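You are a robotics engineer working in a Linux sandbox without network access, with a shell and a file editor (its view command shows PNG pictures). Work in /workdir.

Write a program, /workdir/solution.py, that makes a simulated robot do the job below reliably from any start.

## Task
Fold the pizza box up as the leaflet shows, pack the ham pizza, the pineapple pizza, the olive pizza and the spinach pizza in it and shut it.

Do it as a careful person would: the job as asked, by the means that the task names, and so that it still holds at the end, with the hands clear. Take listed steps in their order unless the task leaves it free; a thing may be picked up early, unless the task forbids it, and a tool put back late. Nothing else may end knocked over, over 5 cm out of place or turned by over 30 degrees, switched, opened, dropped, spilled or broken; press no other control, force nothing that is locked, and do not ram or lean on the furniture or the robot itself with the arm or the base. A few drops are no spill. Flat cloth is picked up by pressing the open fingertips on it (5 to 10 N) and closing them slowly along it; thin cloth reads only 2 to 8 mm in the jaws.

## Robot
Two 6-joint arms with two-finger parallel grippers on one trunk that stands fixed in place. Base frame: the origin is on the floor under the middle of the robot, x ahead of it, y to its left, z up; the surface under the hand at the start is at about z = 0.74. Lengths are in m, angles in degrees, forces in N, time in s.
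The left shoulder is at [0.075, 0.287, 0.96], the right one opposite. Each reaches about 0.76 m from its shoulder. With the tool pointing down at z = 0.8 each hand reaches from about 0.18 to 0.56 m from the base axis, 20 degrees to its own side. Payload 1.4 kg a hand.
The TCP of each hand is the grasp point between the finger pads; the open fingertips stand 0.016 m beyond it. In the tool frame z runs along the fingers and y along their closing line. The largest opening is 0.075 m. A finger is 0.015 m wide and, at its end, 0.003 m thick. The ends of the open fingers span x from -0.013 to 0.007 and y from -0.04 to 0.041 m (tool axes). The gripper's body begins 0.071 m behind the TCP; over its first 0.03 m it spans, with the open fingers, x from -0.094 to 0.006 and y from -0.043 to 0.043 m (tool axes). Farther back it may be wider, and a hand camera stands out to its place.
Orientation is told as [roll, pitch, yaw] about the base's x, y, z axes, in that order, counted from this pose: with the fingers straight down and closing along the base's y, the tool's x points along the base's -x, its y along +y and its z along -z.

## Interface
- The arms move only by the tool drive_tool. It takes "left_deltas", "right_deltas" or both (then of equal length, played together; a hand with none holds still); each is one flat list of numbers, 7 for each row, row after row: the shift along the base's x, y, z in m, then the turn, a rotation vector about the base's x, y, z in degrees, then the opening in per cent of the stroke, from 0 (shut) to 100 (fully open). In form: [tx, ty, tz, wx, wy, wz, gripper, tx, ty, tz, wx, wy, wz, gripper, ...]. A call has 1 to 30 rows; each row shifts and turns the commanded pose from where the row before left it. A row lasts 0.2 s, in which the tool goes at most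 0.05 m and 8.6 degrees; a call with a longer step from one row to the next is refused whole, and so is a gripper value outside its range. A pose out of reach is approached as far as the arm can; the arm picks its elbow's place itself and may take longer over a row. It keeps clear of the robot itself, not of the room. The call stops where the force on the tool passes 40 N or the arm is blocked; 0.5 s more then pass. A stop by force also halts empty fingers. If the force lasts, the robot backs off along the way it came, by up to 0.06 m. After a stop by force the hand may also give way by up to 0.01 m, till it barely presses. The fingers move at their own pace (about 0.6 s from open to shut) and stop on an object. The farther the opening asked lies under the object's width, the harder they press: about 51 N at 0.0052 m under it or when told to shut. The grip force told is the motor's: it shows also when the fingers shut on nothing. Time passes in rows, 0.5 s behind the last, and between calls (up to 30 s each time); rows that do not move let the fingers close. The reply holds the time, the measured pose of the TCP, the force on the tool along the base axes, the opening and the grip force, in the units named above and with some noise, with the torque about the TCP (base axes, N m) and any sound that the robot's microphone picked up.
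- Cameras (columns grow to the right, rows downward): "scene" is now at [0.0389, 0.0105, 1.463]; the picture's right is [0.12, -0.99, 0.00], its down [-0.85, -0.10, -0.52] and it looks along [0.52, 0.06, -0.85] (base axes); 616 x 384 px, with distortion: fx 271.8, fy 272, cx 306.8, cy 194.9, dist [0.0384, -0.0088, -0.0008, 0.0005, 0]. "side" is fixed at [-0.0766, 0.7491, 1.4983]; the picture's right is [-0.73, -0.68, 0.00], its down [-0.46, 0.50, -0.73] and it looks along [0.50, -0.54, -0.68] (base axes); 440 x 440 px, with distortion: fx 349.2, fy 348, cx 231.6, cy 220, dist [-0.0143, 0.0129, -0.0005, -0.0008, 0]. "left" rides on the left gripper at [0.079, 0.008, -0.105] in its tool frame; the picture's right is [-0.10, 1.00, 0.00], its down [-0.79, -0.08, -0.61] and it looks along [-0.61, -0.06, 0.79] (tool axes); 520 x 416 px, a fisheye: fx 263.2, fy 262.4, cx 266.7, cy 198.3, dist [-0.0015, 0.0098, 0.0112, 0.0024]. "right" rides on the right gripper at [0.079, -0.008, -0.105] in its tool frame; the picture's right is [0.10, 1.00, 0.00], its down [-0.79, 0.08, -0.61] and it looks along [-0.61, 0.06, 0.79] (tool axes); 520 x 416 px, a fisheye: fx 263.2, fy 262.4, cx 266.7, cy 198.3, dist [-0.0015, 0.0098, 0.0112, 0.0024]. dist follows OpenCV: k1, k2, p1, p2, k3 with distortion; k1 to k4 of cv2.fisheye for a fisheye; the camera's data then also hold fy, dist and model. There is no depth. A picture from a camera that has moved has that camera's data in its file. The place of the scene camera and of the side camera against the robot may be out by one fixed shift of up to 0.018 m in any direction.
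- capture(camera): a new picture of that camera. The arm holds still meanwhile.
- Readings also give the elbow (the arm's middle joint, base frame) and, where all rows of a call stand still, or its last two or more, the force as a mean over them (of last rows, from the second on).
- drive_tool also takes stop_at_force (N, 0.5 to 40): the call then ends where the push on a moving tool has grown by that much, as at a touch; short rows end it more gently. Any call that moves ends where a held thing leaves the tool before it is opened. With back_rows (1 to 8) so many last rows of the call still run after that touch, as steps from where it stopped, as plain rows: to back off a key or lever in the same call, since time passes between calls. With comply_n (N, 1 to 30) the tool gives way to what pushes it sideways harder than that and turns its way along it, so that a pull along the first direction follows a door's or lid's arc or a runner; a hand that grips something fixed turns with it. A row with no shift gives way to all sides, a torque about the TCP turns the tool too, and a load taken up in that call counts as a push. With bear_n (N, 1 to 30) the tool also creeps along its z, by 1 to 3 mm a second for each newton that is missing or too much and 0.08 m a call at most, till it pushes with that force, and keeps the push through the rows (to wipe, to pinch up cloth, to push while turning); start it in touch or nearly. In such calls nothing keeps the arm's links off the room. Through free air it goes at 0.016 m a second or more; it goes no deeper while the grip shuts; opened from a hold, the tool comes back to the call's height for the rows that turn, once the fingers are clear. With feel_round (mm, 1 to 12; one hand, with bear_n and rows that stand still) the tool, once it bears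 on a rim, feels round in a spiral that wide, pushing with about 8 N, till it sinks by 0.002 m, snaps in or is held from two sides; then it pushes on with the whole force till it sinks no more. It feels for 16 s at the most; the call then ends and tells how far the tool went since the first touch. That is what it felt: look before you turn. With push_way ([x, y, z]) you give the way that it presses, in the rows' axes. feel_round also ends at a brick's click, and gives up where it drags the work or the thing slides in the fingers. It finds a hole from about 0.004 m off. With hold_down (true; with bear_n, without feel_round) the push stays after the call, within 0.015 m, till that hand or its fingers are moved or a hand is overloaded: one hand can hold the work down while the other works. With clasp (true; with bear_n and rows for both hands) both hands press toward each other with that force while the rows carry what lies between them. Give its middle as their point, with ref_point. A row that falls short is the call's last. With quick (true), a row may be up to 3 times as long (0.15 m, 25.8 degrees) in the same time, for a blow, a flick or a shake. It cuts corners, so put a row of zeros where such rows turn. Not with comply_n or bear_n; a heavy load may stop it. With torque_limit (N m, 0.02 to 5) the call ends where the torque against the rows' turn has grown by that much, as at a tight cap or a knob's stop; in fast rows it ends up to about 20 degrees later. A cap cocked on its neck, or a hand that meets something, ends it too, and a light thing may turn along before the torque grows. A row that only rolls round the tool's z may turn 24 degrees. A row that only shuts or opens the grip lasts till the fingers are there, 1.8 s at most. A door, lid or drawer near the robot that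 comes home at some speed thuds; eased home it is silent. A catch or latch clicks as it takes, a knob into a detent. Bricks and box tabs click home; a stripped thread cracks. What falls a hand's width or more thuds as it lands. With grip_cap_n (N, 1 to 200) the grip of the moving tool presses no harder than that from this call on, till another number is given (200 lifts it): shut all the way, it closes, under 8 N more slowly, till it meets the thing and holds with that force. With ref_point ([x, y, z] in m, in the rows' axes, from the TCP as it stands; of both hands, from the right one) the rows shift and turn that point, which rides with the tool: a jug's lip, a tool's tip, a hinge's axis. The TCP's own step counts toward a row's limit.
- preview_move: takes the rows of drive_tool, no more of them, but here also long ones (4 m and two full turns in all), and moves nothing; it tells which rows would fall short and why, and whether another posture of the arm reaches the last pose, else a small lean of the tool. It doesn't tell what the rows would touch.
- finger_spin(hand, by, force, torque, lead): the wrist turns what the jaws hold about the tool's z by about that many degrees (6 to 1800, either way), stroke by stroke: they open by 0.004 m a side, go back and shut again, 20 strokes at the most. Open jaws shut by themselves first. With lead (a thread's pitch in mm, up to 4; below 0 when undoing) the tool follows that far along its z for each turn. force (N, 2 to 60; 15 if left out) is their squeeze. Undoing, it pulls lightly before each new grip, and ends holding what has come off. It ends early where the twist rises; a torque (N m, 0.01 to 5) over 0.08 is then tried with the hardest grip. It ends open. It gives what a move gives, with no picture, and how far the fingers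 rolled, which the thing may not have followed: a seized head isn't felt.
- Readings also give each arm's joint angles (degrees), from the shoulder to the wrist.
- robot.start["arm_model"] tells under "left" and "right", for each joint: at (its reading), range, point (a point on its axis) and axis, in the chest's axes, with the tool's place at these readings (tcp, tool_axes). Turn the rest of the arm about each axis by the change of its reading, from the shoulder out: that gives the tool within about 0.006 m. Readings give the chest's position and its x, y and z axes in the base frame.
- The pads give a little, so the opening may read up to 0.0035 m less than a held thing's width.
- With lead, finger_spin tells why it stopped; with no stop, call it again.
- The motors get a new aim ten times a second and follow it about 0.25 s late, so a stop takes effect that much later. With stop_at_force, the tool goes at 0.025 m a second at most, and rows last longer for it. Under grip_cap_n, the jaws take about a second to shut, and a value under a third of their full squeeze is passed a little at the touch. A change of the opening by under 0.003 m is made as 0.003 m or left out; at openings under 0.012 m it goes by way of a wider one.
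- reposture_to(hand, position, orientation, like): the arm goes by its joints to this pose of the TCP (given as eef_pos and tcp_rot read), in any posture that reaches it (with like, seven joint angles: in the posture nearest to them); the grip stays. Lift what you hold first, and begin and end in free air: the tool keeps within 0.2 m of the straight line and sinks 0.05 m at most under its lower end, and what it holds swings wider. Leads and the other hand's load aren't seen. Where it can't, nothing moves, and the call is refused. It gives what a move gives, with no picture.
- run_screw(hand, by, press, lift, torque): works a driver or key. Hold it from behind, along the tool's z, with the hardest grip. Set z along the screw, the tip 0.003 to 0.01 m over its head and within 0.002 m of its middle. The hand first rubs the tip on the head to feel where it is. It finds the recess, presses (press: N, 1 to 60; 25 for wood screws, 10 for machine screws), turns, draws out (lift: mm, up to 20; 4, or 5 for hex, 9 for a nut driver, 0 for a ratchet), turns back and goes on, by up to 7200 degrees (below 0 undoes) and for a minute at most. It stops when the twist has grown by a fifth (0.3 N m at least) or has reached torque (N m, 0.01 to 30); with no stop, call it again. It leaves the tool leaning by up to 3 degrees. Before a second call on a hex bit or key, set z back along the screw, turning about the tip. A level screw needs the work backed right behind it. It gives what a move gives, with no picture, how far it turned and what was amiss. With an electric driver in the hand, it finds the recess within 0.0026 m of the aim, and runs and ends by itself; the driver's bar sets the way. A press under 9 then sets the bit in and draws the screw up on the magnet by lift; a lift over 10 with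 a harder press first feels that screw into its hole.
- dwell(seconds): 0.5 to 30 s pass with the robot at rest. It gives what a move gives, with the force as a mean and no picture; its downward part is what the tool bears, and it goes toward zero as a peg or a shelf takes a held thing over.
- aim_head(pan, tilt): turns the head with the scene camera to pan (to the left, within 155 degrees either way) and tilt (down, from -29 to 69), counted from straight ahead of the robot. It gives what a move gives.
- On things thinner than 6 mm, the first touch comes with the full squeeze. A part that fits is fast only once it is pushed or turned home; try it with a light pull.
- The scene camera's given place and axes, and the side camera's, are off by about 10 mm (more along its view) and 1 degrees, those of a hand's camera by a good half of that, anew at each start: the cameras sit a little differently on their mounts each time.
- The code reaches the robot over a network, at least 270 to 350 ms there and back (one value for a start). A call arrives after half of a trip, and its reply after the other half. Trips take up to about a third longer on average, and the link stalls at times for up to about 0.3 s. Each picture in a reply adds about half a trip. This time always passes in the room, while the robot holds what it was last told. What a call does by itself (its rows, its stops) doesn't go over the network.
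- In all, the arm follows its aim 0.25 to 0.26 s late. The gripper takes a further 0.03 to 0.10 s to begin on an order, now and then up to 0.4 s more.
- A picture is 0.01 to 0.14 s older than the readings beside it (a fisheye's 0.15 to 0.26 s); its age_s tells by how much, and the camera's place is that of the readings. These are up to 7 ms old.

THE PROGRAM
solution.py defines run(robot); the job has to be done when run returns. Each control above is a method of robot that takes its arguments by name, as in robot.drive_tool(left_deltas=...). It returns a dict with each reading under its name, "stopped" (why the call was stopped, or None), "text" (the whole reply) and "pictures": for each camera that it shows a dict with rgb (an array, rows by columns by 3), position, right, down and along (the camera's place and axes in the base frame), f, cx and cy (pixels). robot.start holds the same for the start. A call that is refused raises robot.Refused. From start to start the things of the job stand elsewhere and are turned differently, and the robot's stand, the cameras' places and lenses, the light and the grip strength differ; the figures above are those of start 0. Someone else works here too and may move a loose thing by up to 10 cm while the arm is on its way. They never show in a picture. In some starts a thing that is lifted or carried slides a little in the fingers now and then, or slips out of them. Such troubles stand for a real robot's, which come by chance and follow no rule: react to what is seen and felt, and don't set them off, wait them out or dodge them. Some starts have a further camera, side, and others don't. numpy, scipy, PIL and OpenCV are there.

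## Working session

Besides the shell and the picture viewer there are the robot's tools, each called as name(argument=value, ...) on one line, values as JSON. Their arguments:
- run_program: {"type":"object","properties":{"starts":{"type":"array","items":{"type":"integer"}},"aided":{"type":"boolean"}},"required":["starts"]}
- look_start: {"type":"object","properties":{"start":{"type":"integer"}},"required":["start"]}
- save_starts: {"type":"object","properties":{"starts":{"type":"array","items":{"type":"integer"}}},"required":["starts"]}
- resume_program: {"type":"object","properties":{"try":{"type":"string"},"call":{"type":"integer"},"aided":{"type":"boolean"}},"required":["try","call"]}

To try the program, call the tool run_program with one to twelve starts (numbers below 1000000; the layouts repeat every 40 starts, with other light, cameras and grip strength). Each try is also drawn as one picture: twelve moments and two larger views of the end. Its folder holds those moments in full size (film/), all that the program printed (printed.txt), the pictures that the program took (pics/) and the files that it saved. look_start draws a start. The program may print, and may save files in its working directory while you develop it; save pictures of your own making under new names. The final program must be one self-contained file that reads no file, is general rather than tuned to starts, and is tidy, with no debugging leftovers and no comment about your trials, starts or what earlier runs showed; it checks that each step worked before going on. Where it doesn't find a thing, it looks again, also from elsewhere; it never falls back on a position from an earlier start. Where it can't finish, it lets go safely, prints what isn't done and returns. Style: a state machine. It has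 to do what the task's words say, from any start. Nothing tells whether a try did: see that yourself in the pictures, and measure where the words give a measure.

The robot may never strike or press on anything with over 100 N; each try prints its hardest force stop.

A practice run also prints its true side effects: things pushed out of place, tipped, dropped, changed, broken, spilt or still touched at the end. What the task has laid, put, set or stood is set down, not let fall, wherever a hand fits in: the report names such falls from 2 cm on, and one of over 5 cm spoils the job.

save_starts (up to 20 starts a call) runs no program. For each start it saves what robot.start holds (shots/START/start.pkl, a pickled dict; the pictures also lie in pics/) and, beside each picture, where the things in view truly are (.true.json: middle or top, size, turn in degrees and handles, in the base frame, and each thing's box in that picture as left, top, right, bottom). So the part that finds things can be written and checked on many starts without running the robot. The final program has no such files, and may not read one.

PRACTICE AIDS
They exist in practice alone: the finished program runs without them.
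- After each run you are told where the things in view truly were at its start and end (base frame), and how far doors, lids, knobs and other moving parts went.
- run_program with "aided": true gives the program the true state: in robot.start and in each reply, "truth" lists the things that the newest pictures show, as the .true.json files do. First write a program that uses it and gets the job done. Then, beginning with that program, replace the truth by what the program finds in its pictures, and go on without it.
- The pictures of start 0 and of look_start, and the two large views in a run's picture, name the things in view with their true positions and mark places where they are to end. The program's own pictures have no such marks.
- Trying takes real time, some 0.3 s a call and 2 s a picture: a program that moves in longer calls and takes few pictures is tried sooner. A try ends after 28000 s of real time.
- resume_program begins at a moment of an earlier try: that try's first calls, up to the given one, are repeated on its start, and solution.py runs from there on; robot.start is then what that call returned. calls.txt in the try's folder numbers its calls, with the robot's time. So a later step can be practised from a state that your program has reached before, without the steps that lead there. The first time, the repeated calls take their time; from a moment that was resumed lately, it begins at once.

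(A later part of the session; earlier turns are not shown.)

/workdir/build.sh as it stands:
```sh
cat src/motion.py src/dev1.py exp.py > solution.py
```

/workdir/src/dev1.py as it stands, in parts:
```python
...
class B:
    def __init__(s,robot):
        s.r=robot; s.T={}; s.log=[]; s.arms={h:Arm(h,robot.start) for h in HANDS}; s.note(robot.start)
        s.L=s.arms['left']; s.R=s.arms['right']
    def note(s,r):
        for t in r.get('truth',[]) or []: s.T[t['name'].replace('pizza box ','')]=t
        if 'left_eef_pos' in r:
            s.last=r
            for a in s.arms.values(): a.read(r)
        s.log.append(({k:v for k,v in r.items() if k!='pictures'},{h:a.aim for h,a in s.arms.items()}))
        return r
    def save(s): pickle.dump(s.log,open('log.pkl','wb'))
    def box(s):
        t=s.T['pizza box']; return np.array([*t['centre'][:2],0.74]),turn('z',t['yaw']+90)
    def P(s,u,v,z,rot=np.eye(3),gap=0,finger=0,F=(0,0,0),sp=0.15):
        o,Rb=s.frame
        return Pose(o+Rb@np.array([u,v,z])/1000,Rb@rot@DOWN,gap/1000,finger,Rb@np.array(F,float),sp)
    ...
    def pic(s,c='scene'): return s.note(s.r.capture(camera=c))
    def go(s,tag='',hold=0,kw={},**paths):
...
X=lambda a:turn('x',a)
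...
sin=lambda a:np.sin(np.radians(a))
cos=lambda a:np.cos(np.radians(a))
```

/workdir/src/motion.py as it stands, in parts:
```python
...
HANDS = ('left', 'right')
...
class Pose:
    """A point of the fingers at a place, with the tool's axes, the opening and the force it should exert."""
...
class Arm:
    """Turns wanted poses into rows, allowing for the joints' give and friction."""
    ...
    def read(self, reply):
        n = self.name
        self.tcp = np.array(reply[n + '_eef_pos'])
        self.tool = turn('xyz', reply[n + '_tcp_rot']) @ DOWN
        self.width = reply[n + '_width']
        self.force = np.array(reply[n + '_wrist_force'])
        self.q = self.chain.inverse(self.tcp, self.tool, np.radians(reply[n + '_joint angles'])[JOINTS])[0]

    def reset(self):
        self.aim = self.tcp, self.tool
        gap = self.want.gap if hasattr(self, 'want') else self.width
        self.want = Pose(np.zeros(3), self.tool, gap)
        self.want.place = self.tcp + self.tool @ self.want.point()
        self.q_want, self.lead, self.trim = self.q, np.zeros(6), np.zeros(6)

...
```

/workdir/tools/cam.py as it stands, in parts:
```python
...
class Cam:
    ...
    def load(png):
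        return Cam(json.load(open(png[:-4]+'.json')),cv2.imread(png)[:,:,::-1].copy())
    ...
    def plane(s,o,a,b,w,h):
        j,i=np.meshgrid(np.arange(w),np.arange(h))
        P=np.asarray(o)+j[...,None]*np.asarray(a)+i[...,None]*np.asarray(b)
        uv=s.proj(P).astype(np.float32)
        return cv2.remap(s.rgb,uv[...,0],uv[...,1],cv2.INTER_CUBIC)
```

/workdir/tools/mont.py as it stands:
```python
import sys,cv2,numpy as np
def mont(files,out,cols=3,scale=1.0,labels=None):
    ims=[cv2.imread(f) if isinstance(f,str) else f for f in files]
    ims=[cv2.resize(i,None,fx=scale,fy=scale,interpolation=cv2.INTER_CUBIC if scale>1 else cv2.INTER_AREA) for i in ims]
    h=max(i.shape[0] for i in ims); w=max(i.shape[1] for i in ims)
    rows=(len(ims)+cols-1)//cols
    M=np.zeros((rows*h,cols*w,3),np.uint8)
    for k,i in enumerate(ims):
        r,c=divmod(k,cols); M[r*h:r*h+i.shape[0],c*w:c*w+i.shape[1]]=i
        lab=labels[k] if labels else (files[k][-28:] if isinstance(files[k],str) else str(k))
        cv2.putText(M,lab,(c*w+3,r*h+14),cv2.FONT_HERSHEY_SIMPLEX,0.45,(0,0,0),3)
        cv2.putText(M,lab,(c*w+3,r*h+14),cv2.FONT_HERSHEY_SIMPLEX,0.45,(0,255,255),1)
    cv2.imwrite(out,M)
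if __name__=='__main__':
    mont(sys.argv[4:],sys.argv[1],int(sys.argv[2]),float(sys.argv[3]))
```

```bash
cd /workdir
python3 - <<'E'
s=open('src/dev1.py').read()
s=s.replace('''    def __init__(s,robot):
        s.r=robot; s.T={}; s.log=[]; s.arms={h:Arm(h,robot.start) for h in HANDS}; s.note(robot.start)
''','''    def __init__(s,robot,resume=None):
        s.r=robot; s.T={}; s.log=[]
        if resume:
            s.log=pickle.load(open('/workdir/runs/%s/log.pkl'%resume[0],'rb'))[:resume[1]+1]
            s.arms={h:Arm(h,s.log[0][0]) for h in HANDS}
            for r,st in s.log:
                for t in r.get('truth',[]) or []: s.T[t['name'].replace('pizza box ','')]=t
                if 'left_eef_pos' in r: s.last=r
            for h,a in s.arms.items():
                a.read(s.last); a.reset(); st=s.log[-1][1][h]
                if isinstance(st,dict): a.__dict__.update(st); a.want=Pose(**st['want'])
                else: a.aim=st; a.want.gap=0 if a.width<0.002 else a.width
        else:
            s.arms={h:Arm(h,robot.start) for h in HANDS}; s.note(robot.start)
''').replace("{h:a.aim for h,a in s.arms.items()}","{h:dict(aim=a.aim,want=dict(a.want.__dict__),q_want=a.q_want,lead=a.lead,trim=a.trim) for h,a in s.arms.items()}")
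open('src/dev1.py','w').write(s)
E
cat > exp.py <<'E'
def run(robot):
    b=B(robot,('014_start0',25)); b.frame=b.box(); P=b.P
    def off(): b.go('off',left=[P(-10,75,45,X(-20)),P(-10,135,40,X(-40))])
    for k in range(3):
        b.go('push',left=P(-10,68,33,X(-40),F=(0,-5,0),sp=0.1),hold=1)
        if k==2: b.note(robot.dwell(seconds=15))
        b.go('off',left=P(-10,135,35,X(-40)))
    for z,F in ((22,6),(14,7),(8,9)):
        b.go('push',left=[P(-10,76,33,X(-30),F=(0,-5,0),sp=0.1),P(-10,62,z,X(-20),F=(0,-2,-F),sp=0.05)],hold=1)
        if z==8: b.pic('left')
        off()
    b.pic('scene')
    b.save()
E
sh build.sh; tail -3 runs/014_start0/calls.txt
```

```text
24 44.2 s drive_tool
25 55.1 s dwell
26 55.5 s capture
```

resume_program(try="014_start0", call=25, aided=true)

```text
start 0: the program ran to its end; ended at 95 s after 15 calls; force stops 0; side effects: pizza box is still touched; picture: runs/015_start0/film.png
truly, at the start (base frame, m): pizza box middle [0.373, 0.142, 0.741], turned -92.0 degrees; ham pizza middle [0.41, -0.065, 0.759], turned 70.0 degrees; pizza box inside top [0.374, 0.142, 0.743], turned -92.0 degrees; pineapple pizza middle [0.379, -0.15, 0.759], turned 140.0 degrees; olive pizza middle [0.494, -0.096, 0.759], turned -150.0 degrees; spinach pizza middle [0.463, -0.181, 0.759], turned -80.0 degrees; small beech board middle [0.437, -0.123, 0.745], turned 70.0 degrees; pizza box right front ear middle [0.254, 0.028, 0.741], turned to -0.0 degrees (shut 90.0, open 0.0); pizza box front wall middle [0.26, 0.146, 0.741], turned to -0.0 degrees (shut 90.0, open 0.0); pizza box wall top middle [0.232, 0.147, 0.741], turned to -0.0 degrees (shut 90.0, open 0.0); pizza box inner wall middle [0.205, 0.148, 0.741],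 turned to 0.0 degrees (shut 90.0, open 0.0); pizza box right side middle [0.369, 0.024, 0.741], turned to 0.0 degrees (shut 90.0, open 0.0); pizza box left front ear middle [0.262, 0.264, 0.741], turned to -0.0 degrees (shut 90.0, open 0.0); pizza box left side middle [0.376, 0.261, 0.741], turned to 0.0 degrees (shut 90.0, open 0.0); napkin middle [0.536, -0.398, 0.759], its own corners [[0.519, -0.476, 0.741], [0.457, -0.378, 0.741], [0.627, -0.301, 0.741], [0.66, -0.479, 0.741]], 32% lying open; pizza box right back ear middle [0.482, 0.021, 0.741], turned to 0.0 degrees (shut 90.0, open 0.0)
truly, at the end (base frame, m): pizza box middle [0.373, 0.143, 0.741], turned -91.0 degrees; ham pizza middle [0.41, -0.066, 0.759], turned 70.0 degrees; pizza box inside top [0.375, 0.143, 0.743], turned -91.0 degrees; pineapple pizza middle [0.379, -0.15, 0.759], turned 140.0 degrees; olive pizza middle [0.494, -0.097, 0.759], turned -150.0 degrees; spinach pizza middle [0.463, -0.181, 0.759], turned -80.0 degrees; pizza box left side middle [0.375, 0.238, 0.766], turned to 88.2 degrees (shut 90.0, open 0.0); pizza box back wall middle [0.486, 0.141, 0.741], turned to 0.1 degrees (shut 90.0, open 0.0); pizza box right side middle [0.371, 0.025, 0.742], turned to 0.1 degrees (shut 90.0, open 0.0); pizza box left front ear middle [0.265, 0.256, 0.765], turned to -33.6 degrees (shut 90.0, open 0.0); pizza box left back ear middle [0.483, 0.251, 0.765], turned to -33.6 degrees (shut 90.0, open 0.0); pizza box front wall middle [0.26, 0.145, 0.742], turned to 0.1 degrees (shut 90.0, open 0.0); pizza box right back ear middle [0.484, 0.023, 0.742], turned to 0.1 degrees (shut 90.0, open 0.0); pizza box wall top middle [0.233, 0.146, 0.742], turned to -0.0 degrees (shut 90.0, open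 0.0); pizza box right front ear middle [0.256, 0.027, 0.742], turned to -0.0 degrees (shut 90.0, open 0.0); pizza box inner wall middle [0.206, 0.146, 0.742], turned to -0.0 degrees (shut 90.0, open 0.0)
truly, parts that move: pizza box right front ear turns from 90 (shut) to 0 (open) degrees: -0 at the start, -0 to -0 on the way, -0 at the end; pizza box front wall turns from 90 (shut) to 0 (open) degrees: -0 at the start, -0 to 0.2 on the way, 0.1 at the end; pizza box wall top turns from 90 (shut) to 0 (open) degrees: -0 at the start, -0 to -0 on the way, -0 at the end; pizza box inner wall turns from 90 (shut) to 0 (open) degrees: 0 at the start, 0 to 0 on the way, -0 at the end; pizza box right side turns from 90 (shut) to 0 (open) degrees: 0 at the start, 0 to 0.1 on the way, 0.1 at the end; pizza box left front ear turns from 90 (shut) to 0 (open) degrees: -0 at the start, -46.8 to -0 on the way, -33.6 at the end; pizza box left side turns from 90 (shut) to 0 (open) degrees: 0 at the start, 0 to 152.4 on the way, 88.2 at the end; pizza box right back ear turns from 90 (shut) to 0 (open) degrees: 0 at the start, 0 to 0.1 on the way, 0.1 at the end
26 push L[-14 65 33] e[-4 -3 0] F[-5 -6 3] w0 | 373 142 741 -1 ls=134 
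27 off L[-4 133 35] e[6 -2 0] F[4 2 -1] w0 | 373 142 741 -1 ls=75 
28 push L[-15 65 34] e[-5 -3 1] F[-5 -5 1] w0 | 373 142 741 -1 ls=134 
29 off L[-5 136 34] e[5 1 -1] F[6 3 -2] w0 | 373 142 741 -1 ls=76 
30 push L[-13 65 34] e[-3 -3 1] F[-4 -6 3] w0 | 373 142 741 -1 ls=134 
32 off L[-6 134 36] e[4 0 1] F[7 2 -2] w0 | 373 143 741 -1 ls=79 
33 push L[-16 62 29] e[-6 1 7] F[-2 -5 -7] w0 | 373 143 741 -1 lbe=-10 lfe=-10 ls=140 
34 off L[-7 138 35] e[3 4 -5] F[5 1 -1] w0 | 373 143 741 -1 ls=80 
35 push L[-16 58 26] e[-6 -3 12] F[0 -6 -16] w0 | 373 143 741 -1 lbe=-21 lfe=-21 ls=145 
36 off L[-7 140 34] e[3 6 -6] F[5 2 -2] w0 | 373 143 741 -1 lbe=-10 lfe=-10 ls=83 
37 push L[-16 59 21] e[-6 -2 13] F[-1 -7 -20] w0 | 373 143 741 -1 lbe=-34 lfe=-34 ls=149 
39 off L[-6 140 35] e[4 6 -5] F[6 2 -1] w0 | 373 143 741 -1 lbe=-34 lfe=-34 ls=88
```

```bash
cd /workdir
cat > tools/lay.py <<'E'
import json,glob,pickle,sys,numpy as np,cv2
sys.path.insert(0,'tools')
from cam import *
from mont import mont
def truth(s):
    T={}
    for f in glob.glob(f'shots/{s}/pics/*.true.json'):
        for t in json.load(open(f))['things']: T[t['name']]=t
    return T
if __name__=='__main__':
  ims=[]
  for s in range(40):
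    T=truth(s); b=T['pizza box']
    P={n.split()[0]:t for n,t in T.items() if n.endswith(' pizza')}
    c=np.mean([t['centre'] for t in P.values()],0)
    a=np.radians(b['yaw']+90); R=np.array([[np.cos(a),np.sin(a)],[-np.sin(a),np.cos(a)]])
    by=P['ham']['yaw'] if 'ham' in P else 0
    cor=[c[:2]+0.1343*np.array([np.cos(np.radians(by+45+90*k)),np.sin(np.radians(by+45+90*k))]) for k in range(4)]
    print(s,b['centre'][:2],b['yaw']+90,'board',c[:2].round(2),len(P),'ymax %.2f'%max(p[1] for p in cor),'gap %.3f'%(-max((R@(p-b['centre'][:2]))[1] for p in cor)-0.142),T.get('box leaflet',{}).get('centre',''),end=' || ' if s%2==0 else '\n')
    cam=Cam.load(f'shots/{s}/pics/000_scene.png')
    im=cam.plane([0.95,0.75,0.74],[0,-0.005,0],[-0.005,0,0],260,180)[:,:,::-1].copy()
    px=lambda p:(int((0.75-p[1])/0.005),int((0.95-p[0])/0.005))
    pts=[np.array(b['centre'][:2])+R.T@np.array(q) for q in [(-.19,.09),(-.144,.09),(-.144,.142),(.14,.142),(.305,.13),(.343,.09),(.343,-.09),(.305,-.13),(.14,-.142),(-.144,-.142),(-.144,-.09),(-.19,-.09)]]
    cv2.polylines(im,[np.array([px(p) for p in pts])],True,(255,0,0)); cv2.polylines(im,[np.array([px(p) for p in cor])],True,(0,0,255))
    cv2.line(im,px((0,0)),px((1,0)),(0,255,0)); cv2.line(im,px((.155,1)),px((.155,-1)),(0,255,0))
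    ims.append(im)
  mont(ims,'tmp/m.png',7,1)
E
python3 tools/lay.py
```

```text
0 [0.373, 0.142] -2.0 board [ 0.44 -0.12] 4 ymax -0.00 gap 0.001  || 1 [0.412, 0.193] -12.0 board [ 0.47 -0.1 ] 4 ymax 0.00 gap 0.014 
2 [0.351, 0.068] 4.0 board [ 0.44 -0.19] 4 ymax -0.08 gap 0.021  || 3 [0.411, 0.162] -8.0 board [ 0.53 -0.15] 4 ymax -0.05 gap 0.043 
4 [0.371, 0.069] -8.0 board [ 0.42 -0.23] 4 ymax -0.13 gap 0.051  || 5 [0.323, 0.174] -9.0 board [ 0.36 -0.13] 4 ymax -0.02 gap 0.052 
6 [0.351, 0.187] -5.0 board [ 0.39 -0.1 ] 4 ymax 0.01 gap 0.025  || 7 [0.293, 0.25] -6.0 board [ 0.46 -0.08] 4 ymax 0.06 gap 0.033 
8 [0.388, 0.05] 8.0 board [ 0.45 -0.22] 4 ymax -0.09 gap 0.017  || 9 [0.292, 0.205] -14.0 board [ 0.45 -0.13] 4 ymax -0.03 gap 0.027 
10 [0.345, 0.14] -27.0 board [ 0.35 -0.21] 4 ymax -0.11 gap 0.041  || 11 [0.374, 0.179] -16.0 board [ 0.39 -0.17] 4 ymax -0.07 gap 0.067 
12 [0.364, 0.24] 4.0 board [ 0.44 -0.05] 4 ymax 0.04 gap 0.057  || 13 [0.342, 0.167] -10.0 board [ 0.38 -0.1 ] 4 ymax 0.02 gap 0.009 
14 [0.369, 0.044] 19.0 board [ 0.4  -0.23] 4 ymax -0.11 gap 0.031  || 15 [0.431, 0.226] 7.0 board [ 0.41 -0.09] 4 ymax 0.01 gap 0.077 
16 [0.41, 0.139] 2.0 board [ 0.54 -0.14] 4 ymax -0.03 gap 0.026  || 17 [0.33, 0.206] 4.0 board [ 0.36 -0.06] 4 ymax 0.04 gap 0.019 
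18 [0.393, 0.075] -2.0 board [ 0.44 -0.2 ] 4 ymax -0.10 gap 0.032  || 19 [0.441, 0.204] 3.0 board [ 0.49 -0.13] 4 ymax -0.01 gap 0.079 
20 [0.394, 0.307] -8.0 board [ 0.48 -0.03] 4 ymax 0.08 gap 0.062  || 21 [0.322, 0.116] -8.0 board [ 0.42 -0.16] 4 ymax -0.03 gap -0.014 
22 [0.36, 0.225] 6.0 board [ 0.4  -0.04] 4 ymax 0.05 gap 0.027  || 23 [0.298, 0.182] 2.0 board [ 0.37 -0.08] 4 ymax 0.02 gap 0.020 
24 [0.331, 0.151] -17.0 board [ 0.47 -0.17] 4 ymax -0.04 gap 0.007  || 25 [0.383, 0.164] -2.0 board [ 0.5  -0.14] 4 ymax -0.02 gap 0.036 
26 [0.379, 0.2] -16.0 board [ 0.53 -0.14] 4 ymax -0.03 gap 0.019  || 27 [0.392, 0.043] 12.0 board [ 0.46 -0.21] 4 ymax -0.09 gap 0.011 
28 [0.43, 0.242] -12.0 board [ 0.47 -0.05] 4 ymax 0.06 gap 0.041  || 29 [0.302, 0.081] 24.0 board [ 0.36 -0.21] 4 ymax -0.12 gap 0.025 
30 [0.286, 0.196] -21.0 board [ 0.36 -0.14] 4 ymax -0.03 gap 0.014  || 31 [0.362, 0.171] -5.0 board [ 0.46 -0.12] 4 ymax 0.00 gap 0.022 
32 [0.34, 0.173] -16.0 board [ 0.42 -0.14] 4 ymax -0.02 gap 0.003  || 33 [0.349, 0.211] 0.0 board [ 0.36 -0.07] 4 ymax 0.03 gap 0.043 
34 [0.409, 0.198] -2.0 board [ 0.47 -0.07] 4 ymax 0.05 gap 0.008  || 35 [0.368, 0.163] -9.0 board [ 0.43 -0.18] 4 ymax -0.07 gap 0.063 
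36 [0.351, 0.16] -8.0 board [ 0.43 -0.09] 4 ymax 0.01 gap -0.004  || 37 [0.376, 0.083] -9.0 board [ 0.42 -0.19] 4 ymax -0.08 gap 0.003 
38 [0.353, 0.233] -15.0 board [ 0.5  -0.08] 4 ymax 0.03 gap 0.025  || 39 [0.296, 0.154] 13.0 board [ 0.31 -0.15] 4 ymax -0.05 gap 0.042 
```

View /workdir/tmp/m.png

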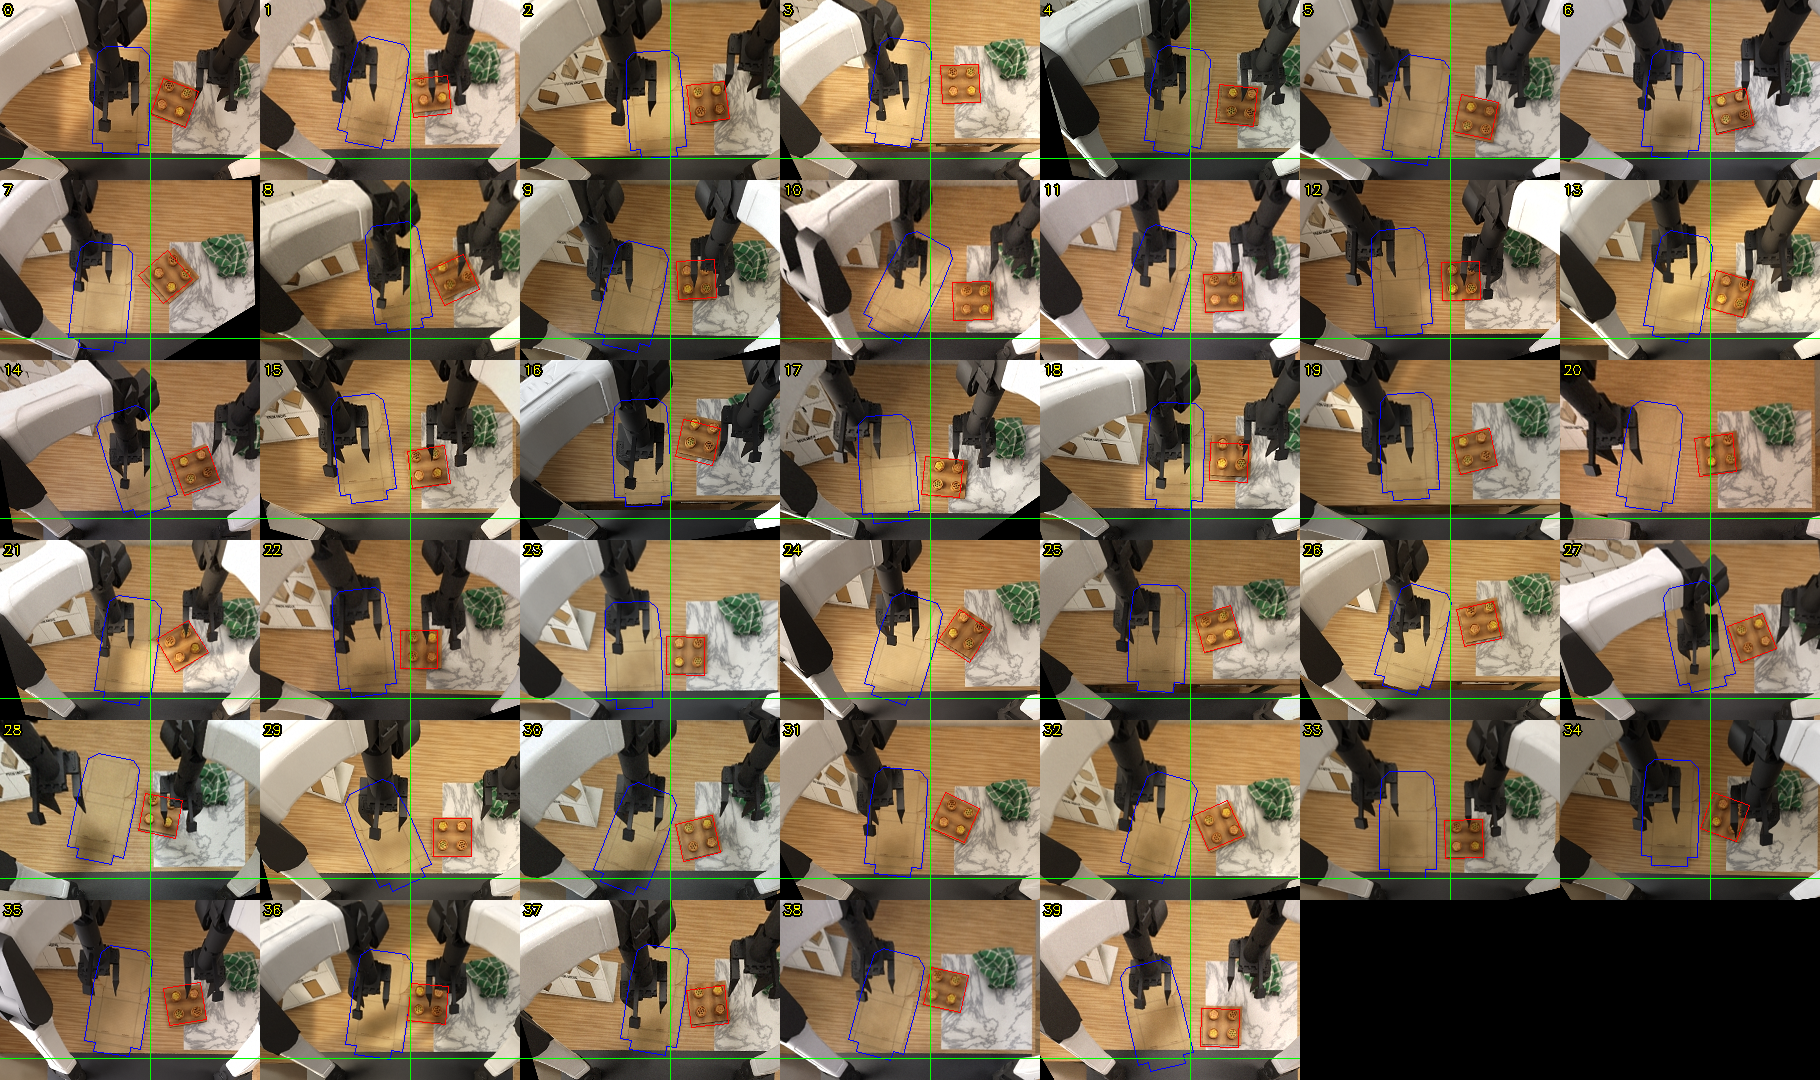

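```bash
cd /workdir && ls && cat src/motion.py && cat src/dev1.py && cat exp.py && ls runs
```

```text
build.sh
exp.py
pics
runs
shots
solution.py
src
start0
tmp
tools
import numpy as np
import cv2
from scipy.spatial.transform import Rotation

HANDS = ('left', 'right')
DOWN = np.diag([-1.0, 1.0, -1.0])
JOINTS = [0, 1, 3, 4, 5, 6]
STIFFNESS = np.array([80.0, 80.0, 80.0, 10.0, 10.0, 10.0])
DRAG = np.radians([0.33, 1.05, 0.85, 0.55, 0.55, 0.55])
SAG = np.radians([-0.04, 0.08, -0.35, 0.0, 0.0, 0.0])
STROKE = 0.075


def turn(axis, degrees):
    return Rotation.from_euler(axis, degrees, degrees=True).as_matrix()


def rotation(vector):
    return cv2.Rodrigues(np.asarray(vector, float))[0]


def rotvec(matrix):
    return Rotation.from_matrix(matrix).as_rotvec()


class Chain:
    """Kinematics of one arm."""

    def __init__(self, model, chest):
        self.rest = np.radians(model['at'])[JOINTS]
        self.limits = np.radians(model['range'])[JOINTS]
        self.points = np.array(model['point'])[JOINTS] + chest
        axes = np.array(model['axis'])[JOINTS]
        self.axes = axes / np.linalg.norm(axes, axis=1)[:, None]
        self.tcp = np.array(model['tcp']) + chest
        self.tool = Rotation.from_matrix(np.array(model['tool_axes']).T).as_matrix()

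    def forward(self, q, point=np.zeros(3)):
        rot, shift = np.eye(3), np.zeros(3)
        points, axes = np.empty((6, 3)), np.empty((6, 3))
        for i in range(6):
            points[i], axes[i] = rot @ self.points[i] + shift, rot @ self.axes[i]
            step = rotation(self.axes[i] * (q[i] - self.rest[i]))
            shift = shift + rot @ (self.points[i] - step @ self.points[i])
            rot = rot @ step
        tool = rot @ self.tool
        place = rot @ self.tcp + shift + tool @ point
        return place, tool, np.vstack([np.cross(axes, place - points).T, axes.T])

    def inverse(self, place, tool, q, point=np.zeros(3), margin=0.0):
        weight = np.array([1, 1, 1, 0.1, 0.1, 0.1])
        for _ in range(30):
            p, r, jac = self.forward(q, point)
            error = np.r_[place - p, rotvec(tool @ r.T)] * weight
            if np.linalg.norm(error) < 1e-4:
                break
            jac = jac * weight[:, None]
            step = jac.T @ np.linalg.solve(jac @ jac.T + 2e-5 * np.eye(6), error)
            step *= min(1.0, 0.4 / np.abs(step).max())
            q = np.clip(q + step, self.limits[:, 0] + margin, self.limits[:, 1] - margin)
        return q, np.linalg.norm(error)


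class Pose:
    """A point of the fingers at a place, with the tool's axes, the opening and the force it should exert."""

    def __init__(self, place, tool, gap=0.0, finger=0, push=(0, 0, 0), speed=0.15):
        self.place, self.tool, self.gap, self.finger = np.array(place, float), tool, gap, finger
        self.push, self.speed = np.array(push, float), speed

    def point(self, gap=None):
        return np.array([-0.001, self.finger * (self.gap if gap is None else gap) / 2, 0.016])

    def but(self, **changes):
        return Pose(**{**self.__dict__, **changes})


class Arm:
    """Turns wanted poses into rows, allowing for the joints' give and friction."""

    def __init__(self, name, start):
        self.name = name
        self.chain = Chain(start['arm_model'][name], np.array(start['chest position']))
        self.read(start)
        self.reset()

    def read(self, reply):
        n = self.name
        self.tcp = np.array(reply[n + '_eef_pos'])
        self.tool = turn('xyz', reply[n + '_tcp_rot']) @ DOWN
        self.width = reply[n + '_width']
        self.force = np.array(reply[n + '_wrist_force'])
        self.q = self.chain.inverse(self.tcp, self.tool, np.radians(reply[n + '_joint angles'])[JOINTS])[0]

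    def reset(self):
        self.aim = self.tcp, self.tool
        gap = self.want.gap if hasattr(self, 'want') else self.width
        self.want = Pose(np.zeros(3), self.tool, gap)
        self.want.place = self.tcp + self.tool @ self.want.point()
        self.q_want, self.lead, self.trim = self.q, np.zeros(6), np.zeros(6)

    def tip(self, finger=None):
        pose = self.want if finger is None else self.want.but(finger=finger)
        return self.tcp + self.tool @ pose.point(self.width)

    def row(self, place, tool, point, push, gap):
        q, miss = self.chain.inverse(place, tool, self.q_want, point, np.radians(2))
        self.miss = max(self.miss, miss)
        self.lead = np.clip(self.lead + (q - self.q_want) / np.radians(0.15), -1, 1)
        self.q_want = q
        give = self.chain.forward(q, point)[2][:3].T @ push / STIFFNESS
        aim = np.clip(q + SAG + DRAG * self.lead + give + self.trim, *self.chain.limits.T)
        p, r, _ = self.chain.forward(aim)
        shift, twist = p - self.aim[0], np.degrees(rotvec(r @ self.aim[1].T))
        self.aim = p, r
        count = int(max(np.linalg.norm(shift) / 0.049, np.linalg.norm(twist) / 8.5)) + 1
        return [[*(shift / count), *(twist / count), min(100.0, 100 * gap / STROKE)]] * count

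    def rows(self, path):
        rows, self.miss = [], 0.0
        for goal in path:
            old = self.want
            point = goal.point()
            start = old.place + old.tool @ (point - old.point())
            twist = rotvec(goal.tool @ old.tool.T)
            count = int(max(np.linalg.norm(goal.place - start) / (0.2 * goal.speed), np.linalg.norm(twist) / np.radians(7),
                            np.linalg.norm(goal.push - old.push) / 4)) + 1
            for s in np.arange(1, count + 1) / count:
                rows += self.row(start + s * (goal.place - start), rotation(s * twist) @ old.tool, point,
                                 old.push + s * (goal.push - old.push), goal.gap)
            self.want = goal
        return rows

import pickle
np.set_printoptions(precision=4,suppress=True,linewidth=200)
class B:
    def __init__(s,robot,resume=None):
        s.r=robot; s.T={}; s.log=[]
        if resume:
            s.log=pickle.load(open('/workdir/runs/%s/log.pkl'%resume[0],'rb'))[:resume[1]+1]
            s.arms={h:Arm(h,s.log[0][0]) for h in HANDS}
            for r,st in s.log:
                for t in r.get('truth',[]) or []: s.T[t['name'].replace('pizza box ','')]=t
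                if 'left_eef_pos' in r: s.last=r
            for h,a in s.arms.items():
                a.read(s.last); a.reset(); st=s.log[-1][1][h]
                if isinstance(st,dict): a.__dict__.update(st); a.want=Pose(**st['want'])
                else: a.aim=st; a.want.gap=0 if a.width<0.002 else a.width
        else:
            s.arms={h:Arm(h,robot.start) for h in HANDS}; s.note(robot.start)
        s.L=s.arms['left']; s.R=s.arms['right']
    def note(s,r):
        for t in r.get('truth',[]) or []: s.T[t['name'].replace('pizza box ','')]=t
        if 'left_eef_pos' in r:
            s.last=r
            for a in s.arms.values(): a.read(r)
        s.log.append(({k:v for k,v in r.items() if k!='pictures'},{h:dict(aim=a.aim,want=dict(a.want.__dict__),q_want=a.q_want,lead=a.lead,trim=a.trim) for h,a in s.arms.items()}))
        return r
    def save(s): pickle.dump(s.log,open('log.pkl','wb'))
    def box(s):
        t=s.T['pizza box']; return np.array([*t['centre'][:2],0.74]),turn('z',t['yaw']+90)
    def P(s,u,v,z,rot=np.eye(3),gap=0,finger=0,F=(0,0,0),sp=0.15):
        o,Rb=s.frame
        return Pose(o+Rb@np.array([u,v,z])/1000,Rb@rot@DOWN,gap/1000,finger,Rb@np.array(F,float),sp)
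    def angles(s):
        ab=lambda n:{'lid':'lid','lid flap':'flap'}.get(n,''.join(w[0] for w in n.split()))
        return ' '.join('%s=%.0f'%(ab(n),t['now']) for n,t in sorted(s.T.items()) if 'now' in t and abs(t['now'])>1.6)
    def pic(s,c='scene'): return s.note(s.r.capture(camera=c))
    def go(s,tag='',hold=0,kw={},**paths):
        rows={h:s.arms[h].rows(p if isinstance(p,list) else [p]) for h,p in paths.items()}
        n=max(map(len,rows.values()))+hold
        for h in rows: rows[h]+=[[0]*6+[rows[h][-1][6]]]*(n-len(rows[h]))
        for i in range(0,n,30):
            r=s.note(s.r.drive_tool(**{h+'_deltas':[float(x) for row in rows[h][i:i+30] for x in row] for h in rows},**kw))
            if r['stopped']:
                print('STOP',r['stopped'])
                for h in rows: s.arms[h].reset()
                break
        if tag: s.show(tag,rows)
        return r
    def show(s,tag,hands=()):
        o,Rb=s.box(); txt=''; r=s.last
        f=lambda v:' '.join('%d'%round(x) for x in v)
        for h in hands:
            a=s.arms[h]
            txt+=' %s[%s] e[%s] F[%s] w%.0f%s'%(h[0].upper(),f(1000*Rb.T@(a.tip()-o)),f(1000*Rb.T@(a.tip()-a.want.place)),f(-Rb.T@a.force),1000*a.width,' MISS %.3f'%a.miss if a.miss>0.002 else '')
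        extra=[l for l in r['text'].split('\n') if not l.startswith(('clock','left_','right_','chest','head','left joints','right joints','stopped'))]
        t=s.T['pizza box']
        print('%d %s%s | %s %.0f %s %s'%(len(s.log)-1,tag,txt,f(1000*np.array(t['centre'])),t['yaw']+90,s.angles(),extra or ''))
X=lambda a:turn('x',a)
Y=lambda a:turn('y',a)
Z=lambda a:turn('z',a)
sin=lambda a:np.sin(np.radians(a))
cos=lambda a:np.cos(np.radians(a))
def run(robot):
    b=B(robot,('014_start0',25)); b.frame=b.box(); P=b.P
    def off(): b.go('off',left=[P(-10,75,45,X(-20)),P(-10,135,40,X(-40))])
    for k in range(3):
        b.go('push',left=P(-10,68,33,X(-40),F=(0,-5,0),sp=0.1),hold=1)
        if k==2: b.note(robot.dwell(seconds=15))
        b.go('off',left=P(-10,135,35,X(-40)))
    for z,F in ((22,6),(14,7),(8,9)):
        b.go('push',left=[P(-10,76,33,X(-30),F=(0,-5,0),sp=0.1),P(-10,62,z,X(-20),F=(0,-2,-F),sp=0.05)],hold=1)
        if z==8: b.pic('left')
        off()
    b.pic('scene')
    b.save()
003_start0
004_start0
005_start0
006_start0
007_start0
008_start0
009_start0
010_start1
010_start2
010_start3
011_start0
012_start0
013_start0
014_start0
015_start0
```

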